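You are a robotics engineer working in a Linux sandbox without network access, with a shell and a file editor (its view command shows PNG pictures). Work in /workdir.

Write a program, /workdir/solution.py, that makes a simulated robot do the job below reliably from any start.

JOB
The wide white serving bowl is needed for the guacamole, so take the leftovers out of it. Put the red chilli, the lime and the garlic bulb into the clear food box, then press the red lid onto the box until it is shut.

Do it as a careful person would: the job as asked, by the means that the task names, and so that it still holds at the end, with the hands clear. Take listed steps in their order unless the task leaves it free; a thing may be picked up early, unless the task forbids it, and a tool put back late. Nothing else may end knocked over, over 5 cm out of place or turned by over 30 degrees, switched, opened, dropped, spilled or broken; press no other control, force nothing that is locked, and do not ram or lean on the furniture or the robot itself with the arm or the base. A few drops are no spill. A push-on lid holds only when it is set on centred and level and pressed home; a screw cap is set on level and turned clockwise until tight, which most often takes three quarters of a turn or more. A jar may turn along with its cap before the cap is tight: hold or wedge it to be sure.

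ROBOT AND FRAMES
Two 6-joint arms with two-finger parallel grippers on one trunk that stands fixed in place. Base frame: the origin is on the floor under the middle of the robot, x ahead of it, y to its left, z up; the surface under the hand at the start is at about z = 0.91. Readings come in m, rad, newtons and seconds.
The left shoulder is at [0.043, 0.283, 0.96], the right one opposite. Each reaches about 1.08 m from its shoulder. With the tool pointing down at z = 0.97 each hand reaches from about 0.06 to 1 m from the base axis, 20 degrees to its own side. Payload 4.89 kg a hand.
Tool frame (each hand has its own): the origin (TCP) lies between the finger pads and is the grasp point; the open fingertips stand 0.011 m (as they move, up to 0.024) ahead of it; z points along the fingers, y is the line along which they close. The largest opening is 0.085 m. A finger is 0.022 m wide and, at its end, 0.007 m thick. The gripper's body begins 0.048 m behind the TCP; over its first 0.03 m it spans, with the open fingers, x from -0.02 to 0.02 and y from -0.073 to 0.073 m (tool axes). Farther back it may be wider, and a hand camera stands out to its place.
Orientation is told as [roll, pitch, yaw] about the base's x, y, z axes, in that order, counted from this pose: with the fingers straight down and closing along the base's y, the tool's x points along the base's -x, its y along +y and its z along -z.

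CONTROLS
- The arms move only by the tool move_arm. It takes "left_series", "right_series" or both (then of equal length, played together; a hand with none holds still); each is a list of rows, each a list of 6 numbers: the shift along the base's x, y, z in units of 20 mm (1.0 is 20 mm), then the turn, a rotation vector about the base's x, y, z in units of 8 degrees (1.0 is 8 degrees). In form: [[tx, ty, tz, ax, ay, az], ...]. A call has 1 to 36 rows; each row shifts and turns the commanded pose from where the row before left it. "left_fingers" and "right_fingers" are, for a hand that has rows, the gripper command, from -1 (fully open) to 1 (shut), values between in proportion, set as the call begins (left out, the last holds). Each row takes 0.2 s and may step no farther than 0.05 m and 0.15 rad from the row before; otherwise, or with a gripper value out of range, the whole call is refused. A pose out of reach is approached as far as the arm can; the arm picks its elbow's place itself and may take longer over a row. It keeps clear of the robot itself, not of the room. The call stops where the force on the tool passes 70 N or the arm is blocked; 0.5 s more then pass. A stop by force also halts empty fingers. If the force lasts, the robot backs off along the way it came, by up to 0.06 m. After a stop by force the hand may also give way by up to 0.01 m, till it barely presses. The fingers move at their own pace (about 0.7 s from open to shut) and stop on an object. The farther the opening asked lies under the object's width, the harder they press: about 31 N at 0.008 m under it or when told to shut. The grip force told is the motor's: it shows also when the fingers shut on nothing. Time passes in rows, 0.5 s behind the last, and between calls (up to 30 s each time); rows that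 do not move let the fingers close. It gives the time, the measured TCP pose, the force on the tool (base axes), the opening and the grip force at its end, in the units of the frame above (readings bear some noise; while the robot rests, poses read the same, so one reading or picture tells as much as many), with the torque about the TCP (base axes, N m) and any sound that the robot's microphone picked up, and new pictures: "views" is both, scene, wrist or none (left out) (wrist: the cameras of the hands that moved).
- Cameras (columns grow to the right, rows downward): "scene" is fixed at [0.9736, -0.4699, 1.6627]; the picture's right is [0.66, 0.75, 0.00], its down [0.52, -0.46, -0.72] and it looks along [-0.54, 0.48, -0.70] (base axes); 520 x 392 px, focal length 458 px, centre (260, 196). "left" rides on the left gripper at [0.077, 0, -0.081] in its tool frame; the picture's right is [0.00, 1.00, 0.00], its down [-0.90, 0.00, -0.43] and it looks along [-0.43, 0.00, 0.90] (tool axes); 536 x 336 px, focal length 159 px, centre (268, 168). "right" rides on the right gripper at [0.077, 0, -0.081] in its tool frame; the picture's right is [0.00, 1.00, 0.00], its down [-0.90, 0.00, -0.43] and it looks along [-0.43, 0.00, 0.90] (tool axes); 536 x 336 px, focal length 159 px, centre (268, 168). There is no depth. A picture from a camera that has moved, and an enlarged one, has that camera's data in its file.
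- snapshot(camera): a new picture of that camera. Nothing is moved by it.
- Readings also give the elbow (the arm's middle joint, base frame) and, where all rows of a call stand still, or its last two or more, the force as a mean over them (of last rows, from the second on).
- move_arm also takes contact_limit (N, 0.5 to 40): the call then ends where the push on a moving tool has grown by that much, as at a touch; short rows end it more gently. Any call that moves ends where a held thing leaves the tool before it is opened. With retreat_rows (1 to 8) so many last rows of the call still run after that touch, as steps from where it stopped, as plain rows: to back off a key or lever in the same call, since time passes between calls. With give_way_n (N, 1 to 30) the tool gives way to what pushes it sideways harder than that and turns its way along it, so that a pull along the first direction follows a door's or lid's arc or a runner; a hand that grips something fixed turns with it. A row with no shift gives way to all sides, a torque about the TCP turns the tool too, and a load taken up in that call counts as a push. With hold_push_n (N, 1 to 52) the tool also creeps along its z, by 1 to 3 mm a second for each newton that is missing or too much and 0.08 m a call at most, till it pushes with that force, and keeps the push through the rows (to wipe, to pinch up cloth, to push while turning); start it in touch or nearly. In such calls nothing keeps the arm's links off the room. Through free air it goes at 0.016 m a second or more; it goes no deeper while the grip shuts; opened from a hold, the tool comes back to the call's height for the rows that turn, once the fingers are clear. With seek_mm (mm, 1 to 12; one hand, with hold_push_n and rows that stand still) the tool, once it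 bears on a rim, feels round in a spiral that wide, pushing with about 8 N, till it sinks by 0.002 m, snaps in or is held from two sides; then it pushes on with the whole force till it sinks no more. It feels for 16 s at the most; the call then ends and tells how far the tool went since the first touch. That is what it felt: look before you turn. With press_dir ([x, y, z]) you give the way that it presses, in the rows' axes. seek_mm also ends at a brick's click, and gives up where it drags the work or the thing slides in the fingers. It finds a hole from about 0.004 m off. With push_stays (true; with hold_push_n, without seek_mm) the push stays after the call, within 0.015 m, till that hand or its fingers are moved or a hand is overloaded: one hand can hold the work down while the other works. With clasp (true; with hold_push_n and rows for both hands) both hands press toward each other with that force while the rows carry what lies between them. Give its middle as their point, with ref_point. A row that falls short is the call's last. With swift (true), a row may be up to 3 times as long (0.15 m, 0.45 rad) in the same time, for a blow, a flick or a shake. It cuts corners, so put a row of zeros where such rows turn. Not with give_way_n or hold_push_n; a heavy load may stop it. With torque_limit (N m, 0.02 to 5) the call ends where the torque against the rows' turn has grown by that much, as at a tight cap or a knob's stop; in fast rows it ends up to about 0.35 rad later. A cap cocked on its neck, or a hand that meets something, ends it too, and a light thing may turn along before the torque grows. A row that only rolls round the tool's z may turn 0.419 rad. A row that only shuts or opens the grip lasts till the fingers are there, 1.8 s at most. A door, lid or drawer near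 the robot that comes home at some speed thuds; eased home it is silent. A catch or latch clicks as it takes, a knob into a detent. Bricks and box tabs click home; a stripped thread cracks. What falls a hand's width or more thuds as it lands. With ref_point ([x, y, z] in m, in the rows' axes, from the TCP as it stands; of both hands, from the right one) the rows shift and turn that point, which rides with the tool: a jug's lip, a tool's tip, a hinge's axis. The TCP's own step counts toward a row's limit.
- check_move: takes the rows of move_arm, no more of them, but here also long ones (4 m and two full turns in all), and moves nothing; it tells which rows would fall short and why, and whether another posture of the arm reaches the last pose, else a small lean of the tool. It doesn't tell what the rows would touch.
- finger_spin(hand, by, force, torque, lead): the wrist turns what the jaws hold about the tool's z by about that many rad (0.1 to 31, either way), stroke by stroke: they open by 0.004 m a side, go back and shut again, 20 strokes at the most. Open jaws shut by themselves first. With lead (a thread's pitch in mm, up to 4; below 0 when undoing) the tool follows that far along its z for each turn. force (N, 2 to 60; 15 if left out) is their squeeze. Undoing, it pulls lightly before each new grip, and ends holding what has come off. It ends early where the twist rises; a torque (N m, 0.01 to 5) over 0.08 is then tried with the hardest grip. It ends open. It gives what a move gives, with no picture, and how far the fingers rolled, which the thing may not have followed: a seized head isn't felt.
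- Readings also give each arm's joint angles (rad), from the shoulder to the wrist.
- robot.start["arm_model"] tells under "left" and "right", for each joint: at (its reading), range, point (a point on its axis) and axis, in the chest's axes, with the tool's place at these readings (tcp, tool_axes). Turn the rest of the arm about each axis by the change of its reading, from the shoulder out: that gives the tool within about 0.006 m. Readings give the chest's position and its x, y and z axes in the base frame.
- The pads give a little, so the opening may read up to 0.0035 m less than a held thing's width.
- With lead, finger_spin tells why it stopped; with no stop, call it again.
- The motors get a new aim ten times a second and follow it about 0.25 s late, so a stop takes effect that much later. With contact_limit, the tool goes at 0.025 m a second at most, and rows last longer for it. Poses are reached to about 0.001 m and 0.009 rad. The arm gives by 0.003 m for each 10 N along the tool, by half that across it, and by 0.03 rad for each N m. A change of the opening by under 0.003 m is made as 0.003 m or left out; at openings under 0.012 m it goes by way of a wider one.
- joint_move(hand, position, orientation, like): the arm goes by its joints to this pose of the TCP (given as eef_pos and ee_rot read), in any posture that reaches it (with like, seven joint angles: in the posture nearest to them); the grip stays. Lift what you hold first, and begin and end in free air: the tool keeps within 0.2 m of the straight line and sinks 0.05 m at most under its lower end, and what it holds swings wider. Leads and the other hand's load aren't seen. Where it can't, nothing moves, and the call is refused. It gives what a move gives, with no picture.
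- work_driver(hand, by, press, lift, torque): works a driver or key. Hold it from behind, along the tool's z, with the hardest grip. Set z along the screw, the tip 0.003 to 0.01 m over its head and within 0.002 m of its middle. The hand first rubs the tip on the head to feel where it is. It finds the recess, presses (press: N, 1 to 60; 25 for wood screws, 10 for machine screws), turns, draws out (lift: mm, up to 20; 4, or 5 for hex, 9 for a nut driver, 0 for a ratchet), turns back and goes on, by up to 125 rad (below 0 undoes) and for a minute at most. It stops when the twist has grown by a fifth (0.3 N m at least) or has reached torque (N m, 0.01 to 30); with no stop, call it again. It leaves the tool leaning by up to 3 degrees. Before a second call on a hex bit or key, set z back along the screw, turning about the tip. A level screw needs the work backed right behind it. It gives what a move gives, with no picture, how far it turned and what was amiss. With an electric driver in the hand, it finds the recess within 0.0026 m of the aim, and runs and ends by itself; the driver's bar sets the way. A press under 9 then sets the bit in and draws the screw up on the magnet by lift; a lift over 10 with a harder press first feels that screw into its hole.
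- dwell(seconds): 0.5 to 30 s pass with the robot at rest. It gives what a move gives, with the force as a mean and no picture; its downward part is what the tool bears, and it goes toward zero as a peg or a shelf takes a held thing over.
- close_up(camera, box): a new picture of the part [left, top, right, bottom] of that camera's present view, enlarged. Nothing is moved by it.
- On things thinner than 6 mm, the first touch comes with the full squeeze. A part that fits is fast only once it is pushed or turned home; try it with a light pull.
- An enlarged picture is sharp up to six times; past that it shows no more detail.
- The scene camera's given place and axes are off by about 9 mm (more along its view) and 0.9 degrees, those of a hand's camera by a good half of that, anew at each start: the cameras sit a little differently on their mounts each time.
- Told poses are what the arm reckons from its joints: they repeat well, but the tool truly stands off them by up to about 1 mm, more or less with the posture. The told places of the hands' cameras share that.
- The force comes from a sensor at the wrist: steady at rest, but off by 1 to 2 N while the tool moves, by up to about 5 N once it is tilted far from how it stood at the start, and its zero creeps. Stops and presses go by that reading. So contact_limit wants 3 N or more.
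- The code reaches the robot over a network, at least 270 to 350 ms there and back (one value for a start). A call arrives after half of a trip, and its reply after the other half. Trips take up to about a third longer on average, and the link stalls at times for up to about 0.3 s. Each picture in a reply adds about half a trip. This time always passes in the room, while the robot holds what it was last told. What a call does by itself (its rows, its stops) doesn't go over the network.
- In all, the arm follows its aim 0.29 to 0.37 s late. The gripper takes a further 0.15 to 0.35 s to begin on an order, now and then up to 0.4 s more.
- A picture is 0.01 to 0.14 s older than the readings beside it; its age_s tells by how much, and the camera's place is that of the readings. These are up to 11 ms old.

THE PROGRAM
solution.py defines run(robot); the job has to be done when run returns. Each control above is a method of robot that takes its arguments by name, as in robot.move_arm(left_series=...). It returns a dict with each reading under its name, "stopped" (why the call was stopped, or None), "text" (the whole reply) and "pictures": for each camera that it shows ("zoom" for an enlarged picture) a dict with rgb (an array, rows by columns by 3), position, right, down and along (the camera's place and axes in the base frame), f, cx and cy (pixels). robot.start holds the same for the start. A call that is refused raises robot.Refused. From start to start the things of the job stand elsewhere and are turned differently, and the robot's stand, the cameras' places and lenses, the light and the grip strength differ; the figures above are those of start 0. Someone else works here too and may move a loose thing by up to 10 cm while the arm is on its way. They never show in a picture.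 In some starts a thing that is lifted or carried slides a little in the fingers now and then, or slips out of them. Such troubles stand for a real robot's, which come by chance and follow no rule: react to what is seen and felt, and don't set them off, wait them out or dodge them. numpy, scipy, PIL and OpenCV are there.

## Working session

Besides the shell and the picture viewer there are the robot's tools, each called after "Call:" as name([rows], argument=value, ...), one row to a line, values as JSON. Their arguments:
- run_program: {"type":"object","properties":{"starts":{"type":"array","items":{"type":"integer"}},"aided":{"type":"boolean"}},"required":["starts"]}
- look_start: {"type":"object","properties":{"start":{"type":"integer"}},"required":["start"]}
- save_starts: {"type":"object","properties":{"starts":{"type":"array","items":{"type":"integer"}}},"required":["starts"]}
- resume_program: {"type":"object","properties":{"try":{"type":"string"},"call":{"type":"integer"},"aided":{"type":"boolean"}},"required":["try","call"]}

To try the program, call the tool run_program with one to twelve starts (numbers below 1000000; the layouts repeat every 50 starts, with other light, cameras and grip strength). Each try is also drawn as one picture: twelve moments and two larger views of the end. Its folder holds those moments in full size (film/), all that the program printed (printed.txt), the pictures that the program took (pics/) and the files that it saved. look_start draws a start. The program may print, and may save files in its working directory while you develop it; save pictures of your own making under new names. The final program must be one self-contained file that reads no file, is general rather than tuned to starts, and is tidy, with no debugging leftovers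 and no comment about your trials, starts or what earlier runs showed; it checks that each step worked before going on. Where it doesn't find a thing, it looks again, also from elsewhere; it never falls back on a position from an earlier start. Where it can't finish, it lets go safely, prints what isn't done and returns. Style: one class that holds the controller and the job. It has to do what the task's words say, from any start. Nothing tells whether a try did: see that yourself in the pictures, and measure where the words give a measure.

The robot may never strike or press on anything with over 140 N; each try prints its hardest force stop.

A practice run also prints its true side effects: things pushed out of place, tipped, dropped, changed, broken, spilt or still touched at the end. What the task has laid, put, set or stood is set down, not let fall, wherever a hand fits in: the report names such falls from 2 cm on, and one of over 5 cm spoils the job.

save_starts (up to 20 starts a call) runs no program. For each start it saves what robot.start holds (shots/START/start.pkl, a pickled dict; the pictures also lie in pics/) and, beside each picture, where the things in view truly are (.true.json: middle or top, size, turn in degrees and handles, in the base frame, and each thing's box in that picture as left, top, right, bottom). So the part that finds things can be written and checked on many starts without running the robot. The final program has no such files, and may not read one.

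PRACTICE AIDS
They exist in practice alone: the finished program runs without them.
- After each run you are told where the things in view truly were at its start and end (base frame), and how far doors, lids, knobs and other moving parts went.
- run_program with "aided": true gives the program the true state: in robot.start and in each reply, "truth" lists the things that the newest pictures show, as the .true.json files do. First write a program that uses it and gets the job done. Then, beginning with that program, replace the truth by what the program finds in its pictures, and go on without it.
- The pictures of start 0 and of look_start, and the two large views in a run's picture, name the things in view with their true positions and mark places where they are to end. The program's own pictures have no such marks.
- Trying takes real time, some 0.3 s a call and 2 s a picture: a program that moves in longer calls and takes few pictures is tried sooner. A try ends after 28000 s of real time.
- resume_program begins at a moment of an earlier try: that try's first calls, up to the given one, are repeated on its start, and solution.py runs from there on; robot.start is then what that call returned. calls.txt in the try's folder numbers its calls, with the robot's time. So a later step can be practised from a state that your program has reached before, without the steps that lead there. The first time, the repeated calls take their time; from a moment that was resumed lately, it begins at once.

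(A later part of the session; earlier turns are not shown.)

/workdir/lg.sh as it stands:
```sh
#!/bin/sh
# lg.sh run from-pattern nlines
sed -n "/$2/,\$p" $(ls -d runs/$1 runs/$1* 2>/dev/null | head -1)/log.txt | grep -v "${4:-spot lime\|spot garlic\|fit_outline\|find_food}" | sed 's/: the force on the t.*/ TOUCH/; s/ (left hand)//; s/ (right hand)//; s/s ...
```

Call:
resume_program(try="021_start9", call=42, aided=true)

```text
start 9: the program ran to its end; ended at 215 s after 80 calls; force stops 0; side effects: serving bowl is still touched; picture: runs/034_start9/film.png
truly, at the start (base frame, m): chilli middle [0.694, 0.204, 0.928], turned -108.0 degrees; food box middle [0.479, 0.062, 0.94], turned 89.0 degrees; lime middle [0.665, 0.227, 0.941], turned -34.0 degrees; garlic bulb middle [0.645, 0.183, 0.948], turned -41.0 degrees; lid middle [0.513, -0.21, 0.918], turned -90.0 degrees; serving bowl middle [0.69, 0.2, 0.96], turned -90.0 degrees
truly, at the end (base frame, m): chilli middle [0.723, 0.194, 0.927], turned -94.0 degrees; food box middle [0.479, 0.062, 0.94], turned 89.0 degrees; lime middle [0.664, 0.225, 0.941], turned -33.0 degrees; garlic bulb middle [0.65, 0.173, 0.949], turned -76.0 degrees; serving bowl middle [0.69, 0.2, 0.96], turned -90.0 degrees; third worktop cupboard drawer middle [0.635, 0.11, 0.761], slid to 0.0 (shut 0.0, open 0.34); blue glass mixing bowl middle [1.057, 0.131, 0.964], turned -90.0 degrees; potato masher middle [0.71, 0.57, 0.94], turned -90.0 degrees; lid middle [0.513, -0.21, 0.918], turned -90.0 degrees
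truly, parts that move: third worktop cupboard drawer slides from 0 (shut) to 340 (open) mm: 0 at the start, 0 to 0 on the way, 0 at the end
0.0168: 1.6s 17.1/1.4/166 | 2.2s 16.3/14.3/166 | 1.2s 16.3/14.3/166 | 
0.0165: 1.6s 16.7/0.6/132 | 2.1s 15.2/12.2/132 | 1.2s 15.2/11.9/132 | 
0.016: 1.4s 16.3/0.0/121 | 2.2s 14.8/9.1/120 | 1.1s 14.8/9.7/120 | 
0.016: 1.6s 15.6/0.0/121 | 2.0s 14.1/7.1/110 | 1.2s 14.1/6.7/110 | 
0.0155: 1.8s 15.2/0.6/121 | 2.2s 13.7/7.0/110 | 1.1s 13.7/7.0/110 | 
0.015: 1.5s 14.8/0.1/117 | 1.8s 13.7/12.2/109 | 1.2s 13.7/12.4/109 | 
0.015: 1.5s 14.8/0.1/114 | 1.6s 13.7/11.0/111 | 1.2s 13.7/11.1/111 | 
0.015: 1.6s 15.2/1.0/119 | 2.2s 13.7/11.3/107 | 1.2s 13.7/11.3/107 | 
0.0148: 1.6s 14.8/0.0/114 | 2.0s 13.7/11.5/113 | 1.3s 13.7/12.1/113 | 
0.0146: 1.5s 15.2/0.7/119 | 2.2s 13.7/9.5/111 | 1.2s 13.7/9.2/111 | 
0.0146: 1.6s 15.2/0.3/118 | 2.2s 13.3/7.6/98 | 1.2s 13.3/7.4/98 | 
0.0144: 1.6s 14.4/0.1/113 | 1.7s 13.7/12.3/113 | 1.2s 13.7/12.5/113 | 
0.0144: 1.6s 14.8/2.4/119 | 1.6s 13.7/10.8/105 | 1.2s 13.7/10.8/105 | 
0.0144: 1.6s 14.8/0.1/114 | 1.8s 14.1/13.0/114 | 1.2s 14.1/12.4/114 | 
0.0146: 1.4s 15.2/0.6/119 | 2.0s 13.7/11.2/105 | 1.1s 13.7/11.2/105 | 
0.0146: 1.4s 14.4/0.0/112 | 1.5s 13.7/12.2/111 | 1.2s 13.7/12.0/111 | 
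0.0148: 1.9s 15.2/0.3/117 | 2.2s 13.7/12.2/112 | 1.1s 13.7/12.5/112 | 
0.0148: 1.6s 15.2/0.3/118 | 2.2s 14.1/12.9/114 | 1.2s 14.1/12.5/114 | 
0.015: 1.5s 15.2/0.0/118 | 2.0s 13.7/11.6/113 | 1.3s 13.7/11.5/113 | 
0.015: 1.6s 14.8/0.1/114 | 1.8s 14.1/12.6/114 | 1.2s 14.1/11.8/114 |
```

```bash
cd /workdir && ./lg.sh 021_start4 "> pick (lime,left) #72" 12 "fit_outline\|TRUE\|spot" | cut -c1-140; cat > solution.py <<'EOF'
import numpy as np
def run(robot):
    def fingers(w=None, h="left"):
        kw = {} if w is None else {h+"_fingers": 1-2*w/0.085}
        r = robot.move_arm(**{h+"_series": [[0,0,0,0,0,0]]}, **kw)
        print(w, r["t"], r["left_width"], r["left_finger_force"])
    w = robot.start["left_width"]
    fingers(0); robot.dwell(seconds=10); fingers(); fingers(w)
EOF
```

```text
> pick (lime,left) #72
#73 t=168.1 l rows=16 [0.7209, 0.225, 1.0517] [0.0, -0.002, -0.487] w=0.072/0.0 F=[0.0, 0.1, -0.1]  
#75 t=173.4 l rows=19 [0.7215, 0.2252, 0.9633] [0.0, -0.002, -0.487] w=0.072/0.1 F=[-0.4, 0.6, -0.2]  
#76 t=176.2 l rows=9 [0.7213, 0.2249, 0.9508] [0.0, -0.003, -0.487] w=0.072/0.0 F=[-0.5, 0.6, -0.6]  
#77 t=178.0 l rows=1 [0.7213, 0.2249, 0.9508] [0.0, -0.002, -0.487] w=0.0508/0.1 F=[-0.4, 0.6, -0.5]  
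#78 t=179.8 l rows=1 [0.7213, 0.2249, 0.9508] [0.0, -0.002, -0.487] w=0.0479/0.0 F=[-0.5, 0.8, -0.3]  
#79 t=181.6 l rows=1 [0.7213, 0.2249, 0.9504] [0.0, -0.002, -0.487] w=0.0547/0.4 F=[-0.3, -0.3, 0.0]  
#80 t=183.7 l rows=1 [0.7213, 0.2249, 0.9507] [0.0, -0.002, -0.487] w=0.0439/9.2 F=[-0.3, -0.1, 0.2]  
#81 t=186.4 l rows=9 [0.721, 0.2254, 1.051] [0.0, -0.002, -0.487] w=0.0439/9.9 F=[-0.4, -0.1, -1.0]  
= pick lime -> True
> place () #81
= plan_release  -> {cost=-0.0016 position=[0.6318, -0.1573, 0.9501] over=[0.6318, -0.1573, 1.0218] axes=R(h=91.3,z=[-0.14, 0.03, -0.99]) ope
```

Call:
resume_program(try="021_start1", call=30, aided=true)

```text
start 1: the program ran to its end; ended at 86 s after 4 calls; force stops 0; side effects: none; picture: runs/035_start1/film.png
truly, at the start (base frame, m): chilli middle [0.694, 0.154, 0.928], turned -108.0 degrees; food box middle [0.706, -0.121, 0.94], turned 54.0 degrees; lime middle [0.665, 0.177, 0.941], turned -34.0 degrees; garlic bulb middle [0.645, 0.133, 0.948], turned -41.0 degrees; lid middle [0.63, -0.355, 0.918], turned -90.0 degrees; black phone middle [0.828, -0.304, 0.914], turned -85.0 degrees; serving bowl middle [0.69, 0.15, 0.96], turned -90.0 degrees
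truly, at the end (base frame, m): chilli middle [0.702, 0.144, 0.927], turned -108.0 degrees; food box middle [0.706, -0.121, 0.94], turned 54.0 degrees; lime middle [0.665, 0.177, 0.941], turned -35.0 degrees; garlic bulb middle [0.643, 0.134, 0.948], turned -37.0 degrees; serving bowl middle [0.688, 0.151, 0.96], turned -89.0 degrees; third worktop cupboard drawer middle [0.635, 0.06, 0.761], slid to 0.0 (shut 0.0, open 0.34); potato masher middle [0.71, 0.52, 0.94], turned -90.0 degrees; lid middle [0.63, -0.355, 0.918], turned -90.0 degrees; fork middle [0.79, 0.52, 0.921], turned -90.0 degrees; blue glass mixing bowl middle [1.057, 0.081, 0.964], turned -90.0 degrees
truly, parts that move: third worktop cupboard drawer slides from 0 (shut) to 340 (open) mm: 0 at the start, 0 to 0 on the way, 0 at the end
0 72.1 0.0551 35.7
None 84.2 0.0551 35.7
0.076 85.7 0.0768 0.1
```

Call:
resume_program(try="021_start4", call=76, aided=true)

```text
start 4: the program ran to its end; ended at 193 s after 4 calls; force stops 0; side effects: lime broken; picture: runs/036_start4/film.png
truly, at the start (base frame, m): chilli middle [0.744, 0.204, 0.928], turned -108.0 degrees; food box middle [0.656, -0.159, 0.94], turned -13.0 degrees; lime middle [0.715, 0.227, 0.941], turned -34.0 degrees; garlic bulb middle [0.695, 0.183, 0.948], turned -41.0 degrees; lid middle [0.68, -0.349, 0.918], turned -90.0 degrees
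truly, at the end (base frame, m): chilli middle [0.667, -0.134, 0.924], turned 162.0 degrees; food box middle [0.656, -0.156, 0.94], turned -14.0 degrees; lime middle [0.718, 0.227, 0.941], turned -26.0 degrees; garlic bulb middle [0.779, 0.228, 0.948], turned 160.0 degrees; serving bowl middle [0.74, 0.2, 0.96], turned -90.0 degrees; third worktop cupboard drawer middle [0.685, 0.11, 0.761], slid to 0.0 (shut 0.0, open 0.34); potato masher middle [0.76, 0.57, 0.94], turned -90.0 degrees; fork middle [0.84, 0.57, 0.921], turned -90.0 degrees; blue glass mixing bowl middle [1.107, 0.131, 0.964], turned -90.0 degrees; second worktop cupboard drawer middle [0.685, 0.585, 0.761], slid to 0.0 (shut 0.0, open 0.34); big avocado half middle [1.014, -0.053, 0.955], turned 103.0 degrees; lid middle [0.68, -0.349, 0.918], turned -90.0 degrees; scored avocado cube middle [1.043, -0.074, 0.955], turned 103.0 degrees
truly, parts that move: third worktop cupboard drawer slides from 0 (shut) to 340 (open) mm: 0 at the start, 0 to 0 on the way, 0 at the end; fourth worktop cupboard drawer slides from 0 (shut) to 340 (open) mm: 0 at the start, 0 to 0 on the way, 0 at the end; second worktop cupboard drawer slides from 0 (shut) to 340 (open) mm: 0 at the start, 0 to 0 on the way, 0 at the end
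0 178.8 0.0385 36.9
None 190.9 0.0382 37.1
0.072 192.7 0.0727 0.1
```

```bash
cd /workdir && cat > solution.py <<'EOF'
import numpy as np
def run(robot):
    last = [robot.start["t"]]
    def fingers(w=None, h="left", quiet=False):
        kw = {} if w is None else {h+"_fingers": 1-2*w/0.085}
        r = robot.move_arm(**{h+"_series": [[0,0,0,0,0,0]]}, **kw)
        if not quiet: print(f"{r['t']-last[0]:.1f}s {r['left_width']*1000:.1f}/{r['left_finger_force']}" + "S" * bool(r["stopped"]), end=" | ")
        last[0] = r["t"]
    for a in (0.047, 0.046, 0.045, 0.044, 0.043, 0.042, 0.041, 0.040, 0.039, 0.038) * 2:
        print(a, end=": "); fingers(a); fingers(); fingers(); fingers(0.066, quiet=True); print()
EOF
```

```text
(no output)
```

Call:
resume_program(try="021_start4", call=76, aided=true)

```text
start 4: the program ran to its end; ended at 298 s after 80 calls; force stops 0; side effects: none; picture: runs/037_start4/film.png
truly, at the start (base frame, m): chilli middle [0.744, 0.204, 0.928], turned -108.0 degrees; food box middle [0.656, -0.159, 0.94], turned -13.0 degrees; lime middle [0.715, 0.227, 0.941], turned -34.0 degrees; garlic bulb middle [0.695, 0.183, 0.948], turned -41.0 degrees; lid middle [0.68, -0.349, 0.918], turned -90.0 degrees
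truly, at the end (base frame, m): chilli middle [0.667, -0.134, 0.924], turned 162.0 degrees; food box middle [0.656, -0.156, 0.94], turned -14.0 degrees; lime middle [0.718, 0.227, 0.941], turned -25.0 degrees; garlic bulb middle [0.779, 0.228, 0.948], turned 162.0 degrees; serving bowl middle [0.74, 0.2, 0.96], turned -90.0 degrees; third worktop cupboard drawer middle [0.685, 0.11, 0.761], slid to 0.0 (shut 0.0, open 0.34); potato masher middle [0.76, 0.57, 0.94], turned -90.0 degrees; blue glass mixing bowl middle [1.107, 0.131, 0.964], turned -90.0 degrees; second worktop cupboard drawer middle [0.685, 0.585, 0.761], slid to 0.0 (shut 0.0, open 0.34); big avocado half middle [1.014, -0.053, 0.955], turned 103.0 degrees; lid middle [0.68, -0.349, 0.918], turned -90.0 degrees
truly, parts that move: third worktop cupboard drawer slides from 0 (shut) to 340 (open) mm: 0 at the start, 0 to 0 on the way, 0 at the end; second worktop cupboard drawer slides from 0 (shut) to 340 (open) mm: 0 at the start, 0 to 0 on the way, 0 at the end
0.047: 1.8s 47.2/0.7 | 1.2s 47.2/0.6 | 1.2s 47.2/1.0 | 
0.046: 2.4s 46.8/2.9 | 1.2s 46.8/3.2 | 1.2s 46.8/2.9 | 
0.045: 1.8s 46.1/6.2 | 1.1s 46.1/6.4 | 1.2s 46.1/6.1 | 
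0.044: 1.5s 45.7/7.9 | 1.3s 45.7/7.6 | 1.2s 45.7/8.6 | 
0.043: 1.6s 45.7/8.3 | 1.2s 45.7/8.1 | 1.1s 46.1/8.4 | 
0.042: 2.2s 45.7/12.4 | 1.2s 45.7/12.3 | 1.2s 45.7/12.6 | 
0.041: 2.4s 45.4/15.8 | 1.2s 45.4/16.3 | 1.2s 45.4/16.0 | 
0.04: 2.5s 44.6/20.2 | 1.2s 44.6/20.9 | 1.2s 44.6/20.8 | 
0.039: 2.5s 44.6/23.7 | 1.2s 44.6/24.5 | 1.1s 44.6/23.7 | 
0.038: 2.2s 43.9/26.1 | 1.2s 43.6/26.3 | 1.2s 43.6/26.2 | 
0.047: 1.6s 47.2/0.1 | 1.2s 47.2/0.2 | 1.2s 47.2/0.1 | 
0.046: 1.7s 46.4/0.3 | 1.2s 46.4/0.2 | 1.2s 46.4/0.7 | 
0.045: 2.2s 47.9/0.0S | 1.2s 45.7/1.6 | 1.2s 45.7/1.9 | 
0.044: 1.6s 45.4/2.8 | 1.1s 45.4/2.7 | 1.2s 45.4/2.5 | 
0.043: 1.6s 44.6/4.1 | 1.2s 44.6/4.8 | 1.2s 44.6/5.1 | 
0.042: 1.6s 44.3/7.3 | 1.1s 44.3/6.9 | 1.2s 44.3/6.6 | 
0.041: 1.8s 43.9/10.7 | 1.2s 43.9/10.4 | 1.2s 43.9/10.5 | 
0.04: 2.3s 43.6/15.7 | 1.2s 43.6/15.1 | 1.2s 43.6/15.7 | 
0.039: 2.4s 43.2/19.3 | 1.2s 43.2/19.2 | 1.2s 43.2/19.2 | 
0.038: 2.4s 42.8/23.9 | 1.2s 42.8/24.2 | 1.2s 42.8/24.6 |
```

```bash
cd /workdir && ./lg.sh 021_start13 "> tuck (lime" 62 "fit_outline\|spot garlic\|find_food\|THING" | cut -c1-150
```

```text
> tuck (lime,0.0040) #96
#97 t=202.1 l rows=8 [0.4397, 0.1924, 1.012] [0.218, 0.364, 0.18] w=0.0/29.7 F=[1.6, -0.1, 1.2]  
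#98 t=206.0 l rows=15 [0.4399, 0.1925, 0.9547] [0.218, 0.364, 0.18] w=0.0/29.4 F=[1.4, -0.9, 1.1]  
TRUE chilli ([0.462, 0.158, 0.922], -82.0, 132)
TRUE food box ([0.438, 0.157, 0.94], -81.0, 0)
TRUE lime ([0.435, 0.132, 0.937], -8.0, 0)
#99 t=209.9 l rows=15 [0.4444, 0.164, 0.9548] [0.218, 0.364, 0.18] w=0.0/29.8 F=[1.0, 0.6, 0.9]  
TRUE chilli ([0.462, 0.158, 0.923], -82.0, 131)
#100 t=211.0 l rows=1 [0.4442, 0.1668, 0.9549] [0.218, 0.363, 0.18] w=0.0/29.6 F=[1.4, -0.7, 0.3]  
#101 t=212.8 l rows=4 [0.4441, 0.1669, 1.0117] [0.217, 0.363, 0.18] w=0.0/30.0 F=[1.2, -0.4, -0.1]  
= tuck lime -> True
#102 t=214.9 l rows=6 [0.4963, 0.1756, 1.065] [0.002, -0.002, 0.139] w=0.0/29.6 F=[0.2, 0.1, 0.2]  
= spot chilli -> {centre=[0.4625, 0.1582, 0.9226] axis=[0.1348, -0.9909, -0.0062] bow=[0.4267, 0.0965, 0.0] error=0.0004}
= spot lime -> {centre=[0.4375, 0.1319, 0.9372] axis=[0.964, -0.2658, 0.0005] bow=[0.0, 0.0, -0.0] error=0.0005}
> tuck (lime,0.0110) #104
#105 t=218.2 l rows=4 [0.4314, 0.1762, 1.0133] [0.0, -0.003, 0.155] w=0.0/30.1 F=[0.6, -0.3, 0.3]  
#106 t=222.4 l rows=16 [0.432, 0.1762, 0.9512] [0.0, -0.002, 0.155] w=0.0/29.7 F=[0.2, -0.3, 0.6]  
TRUE chilli ([0.464, 0.147, 0.923], -80.0, 129)
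TRUE food box ([0.44, 0.146, 0.94], -79.0, 0)
TRUE lime ([0.437, 0.121, 0.937], -7.0, 0)
#107 t=225.5 l rows=11 [0.4352, 0.1563, 0.9507] [0.0, -0.003, 0.155] w=0.0/29.5 F=[0.0, 0.7, 0.4]  
#108 t=226.6 l rows=1 [0.4351, 0.1594, 0.9507] [0.0, -0.003, 0.155] w=0.0/29.4 F=[0.4, 0.0, 0.3]  
#109 t=228.5 l rows=5 [0.4348, 0.1596, 1.0136] [0.0, 0.004, 0.155] w=0.0/29.5 F=[0.3, 0.2, -0.6]  
= tuck lime -> True
#110 t=230.2 l rows=4 [0.4964, 0.166, 1.0646] [0.0, 0.005, 0.155] w=0.0/29.8 F=[-0.8, 0.3, -0.1]  
= spot chilli -> {centre=[0.464, 0.1471, 0.9227] axis=[0.1594, -0.9872, -0.0054] bow=[0.4401, 0.1133, 0.0] error=0.0004}
= spot lime -> {centre=[0.4398, 0.1204, 0.9372] axis=[-0.9788, 0.2051, -0.0004] bow=[-0.0, -0.0, 0.0] error=0.0005}
> tuck (lime,0.0110) #112
#113 t=233.5 l rows=4 [0.433, 0.1654, 1.0133] [0.0, 0.003, 0.192] w=0.0/29.9 F=[0.2, -0.5, 0.5]  
#114 t=237.7 l rows=16 [0.4326, 0.1651, 0.9504] [0.0, 0.003, 0.19] w=0.0/30.0 F=[0.1, 0.0, 0.5]  
TRUE chilli ([0.466, 0.138, 0.923], -79.0, 127)
TRUE food box ([0.441, 0.136, 0.94], -77.0, 0)
TRUE lime ([0.44, 0.111, 0.937], -5.0, 1)
#115 t=240.7 l rows=10 [0.4368, 0.1461, 0.9512] [0.0, 0.003, 0.19] w=0.0/29.4 F=[0.0, 0.9, 0.4]  
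#116 t=241.8 l rows=1 [0.4358, 0.1483, 0.9508] [-0.002, 0.003, 0.19] w=0.0/29.6 F=[0.0, 0.0, 0.4]  
#117 t=243.7 l rows=5 [0.4359, 0.1484, 1.0128] [-0.002, 0.003, 0.19] w=0.0/29.9 F=[0.2, -0.3, -0.3]  
= tuck lime -> True
#118 t=245.4 l rows=4 [0.4974, 0.1573, 1.0636] [0.0, 0.003, 0.19] w=0.0/29.2 F=[-0.3, -0.2, 0.3]  
= spot chilli -> {centre=[0.4659, 0.1374, 0.9224] axis=[0.1779, -0.9841, 0.0021] bow=[0.4765, 0.1316, 0.0] error=0.0004}
= spot lime -> {centre=[0.4421, 0.1105, 0.9371] axis=[-0.9812, 0.1929, -0.0011] bow=[-0.0, -0.0, 0.0] error=0.0005}
= pack lime -> None
> pack (garlic bulb) #120
#121 t=249.2 l rows=8 [0.6985, 0.2605, 1.1083] [-0.003, 0.0, 0.19] w=0.0/29.4 F=[0.5, -0.1, -0.1]  
= spot chilli -> None
= spot lime -> None
= plan_grasp garlic bulb -> {score=-0.0069 position=[0.6807, 0.2865, 0.962] axes=R(h=-140.7,z=[0.0, 0.0, -1.0]) opening=0.0760 width=0.0520 room=0.005
> pick (garlic bulb,left) #123
#124 t=253.6 l rows=6 [0.6808, 0.2868, 1.0625] [-0.004, 0.002, 0.684] w=0.0765/0.1 F=[0.6, -0.5, 0.3]  
#126 t=258.8 l rows=19 [0.6806, 0.2855, 0.9744] [-0.002, 0.002, 0.682] w=0.0765/0.0 F=[0.4, 0.3, 1.0]  
#127 t=261.5 l rows=9 [0.6808, 0.2856, 0.9622] [-0.004, 0.002, 0.682] w=0.0765/0.1 F=[-0.2, -0.1, 0.3]  
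TRUE garlic bulb ([0.677, 0.284, 0.949], 153.0, 38)
#128 t=263.2 l rows=1 [0.6804, 0.2864, 0.9621] [-0.002, 0.002, 0.682] w=0.0555/0.9 F=[0.2, -0.3, 0.3]  
TRUE garlic bulb ([0.677, 0.283, 0.949], 154.0, 39)
#129 t=265.4 l rows=1 [0.6808, 0.2853, 0.9635] [-0.004, 0.0, 0.682] w=0.0543/10.5 F=[0.0, -2.5, 4.2]  
TRUE garlic bulb ([0.673, 0.283, 0.948], 160.0, 41)
#130 t=266.7 l rows=9 [0.6805, 0.2857, 0.9898] [-0.004, 0.0, 0.682] w=0.0507/0.0 F=[-0.2, 0.0, 0.6] row 3: the held thing lefe 
#131 t=268.2 l rows=1 [0.6805, 0.2856, 0.9898] [-0.002, 0.0, 0.682] w=0.0759/0.0 F=[-0.1, 0.1, 0.2]  
#132 t=270.5 l rows=7 [0.6804, 0.2856, 1.0619] [-0.002, 0.0, 0.682] w=0.0759/0.1 F=[-0.2, 0.3, -0.2]  
= pick garlic bulb -> False
#133 t=271.8 l rows=2 [0.6864, 0.2861, 1.1075] [-0.002, 0.0, 0.682] w=0.0759/0.1 F=[-0.1, -0.3, -0.1]  
= spot chilli -> None
= spot lime -> None
```

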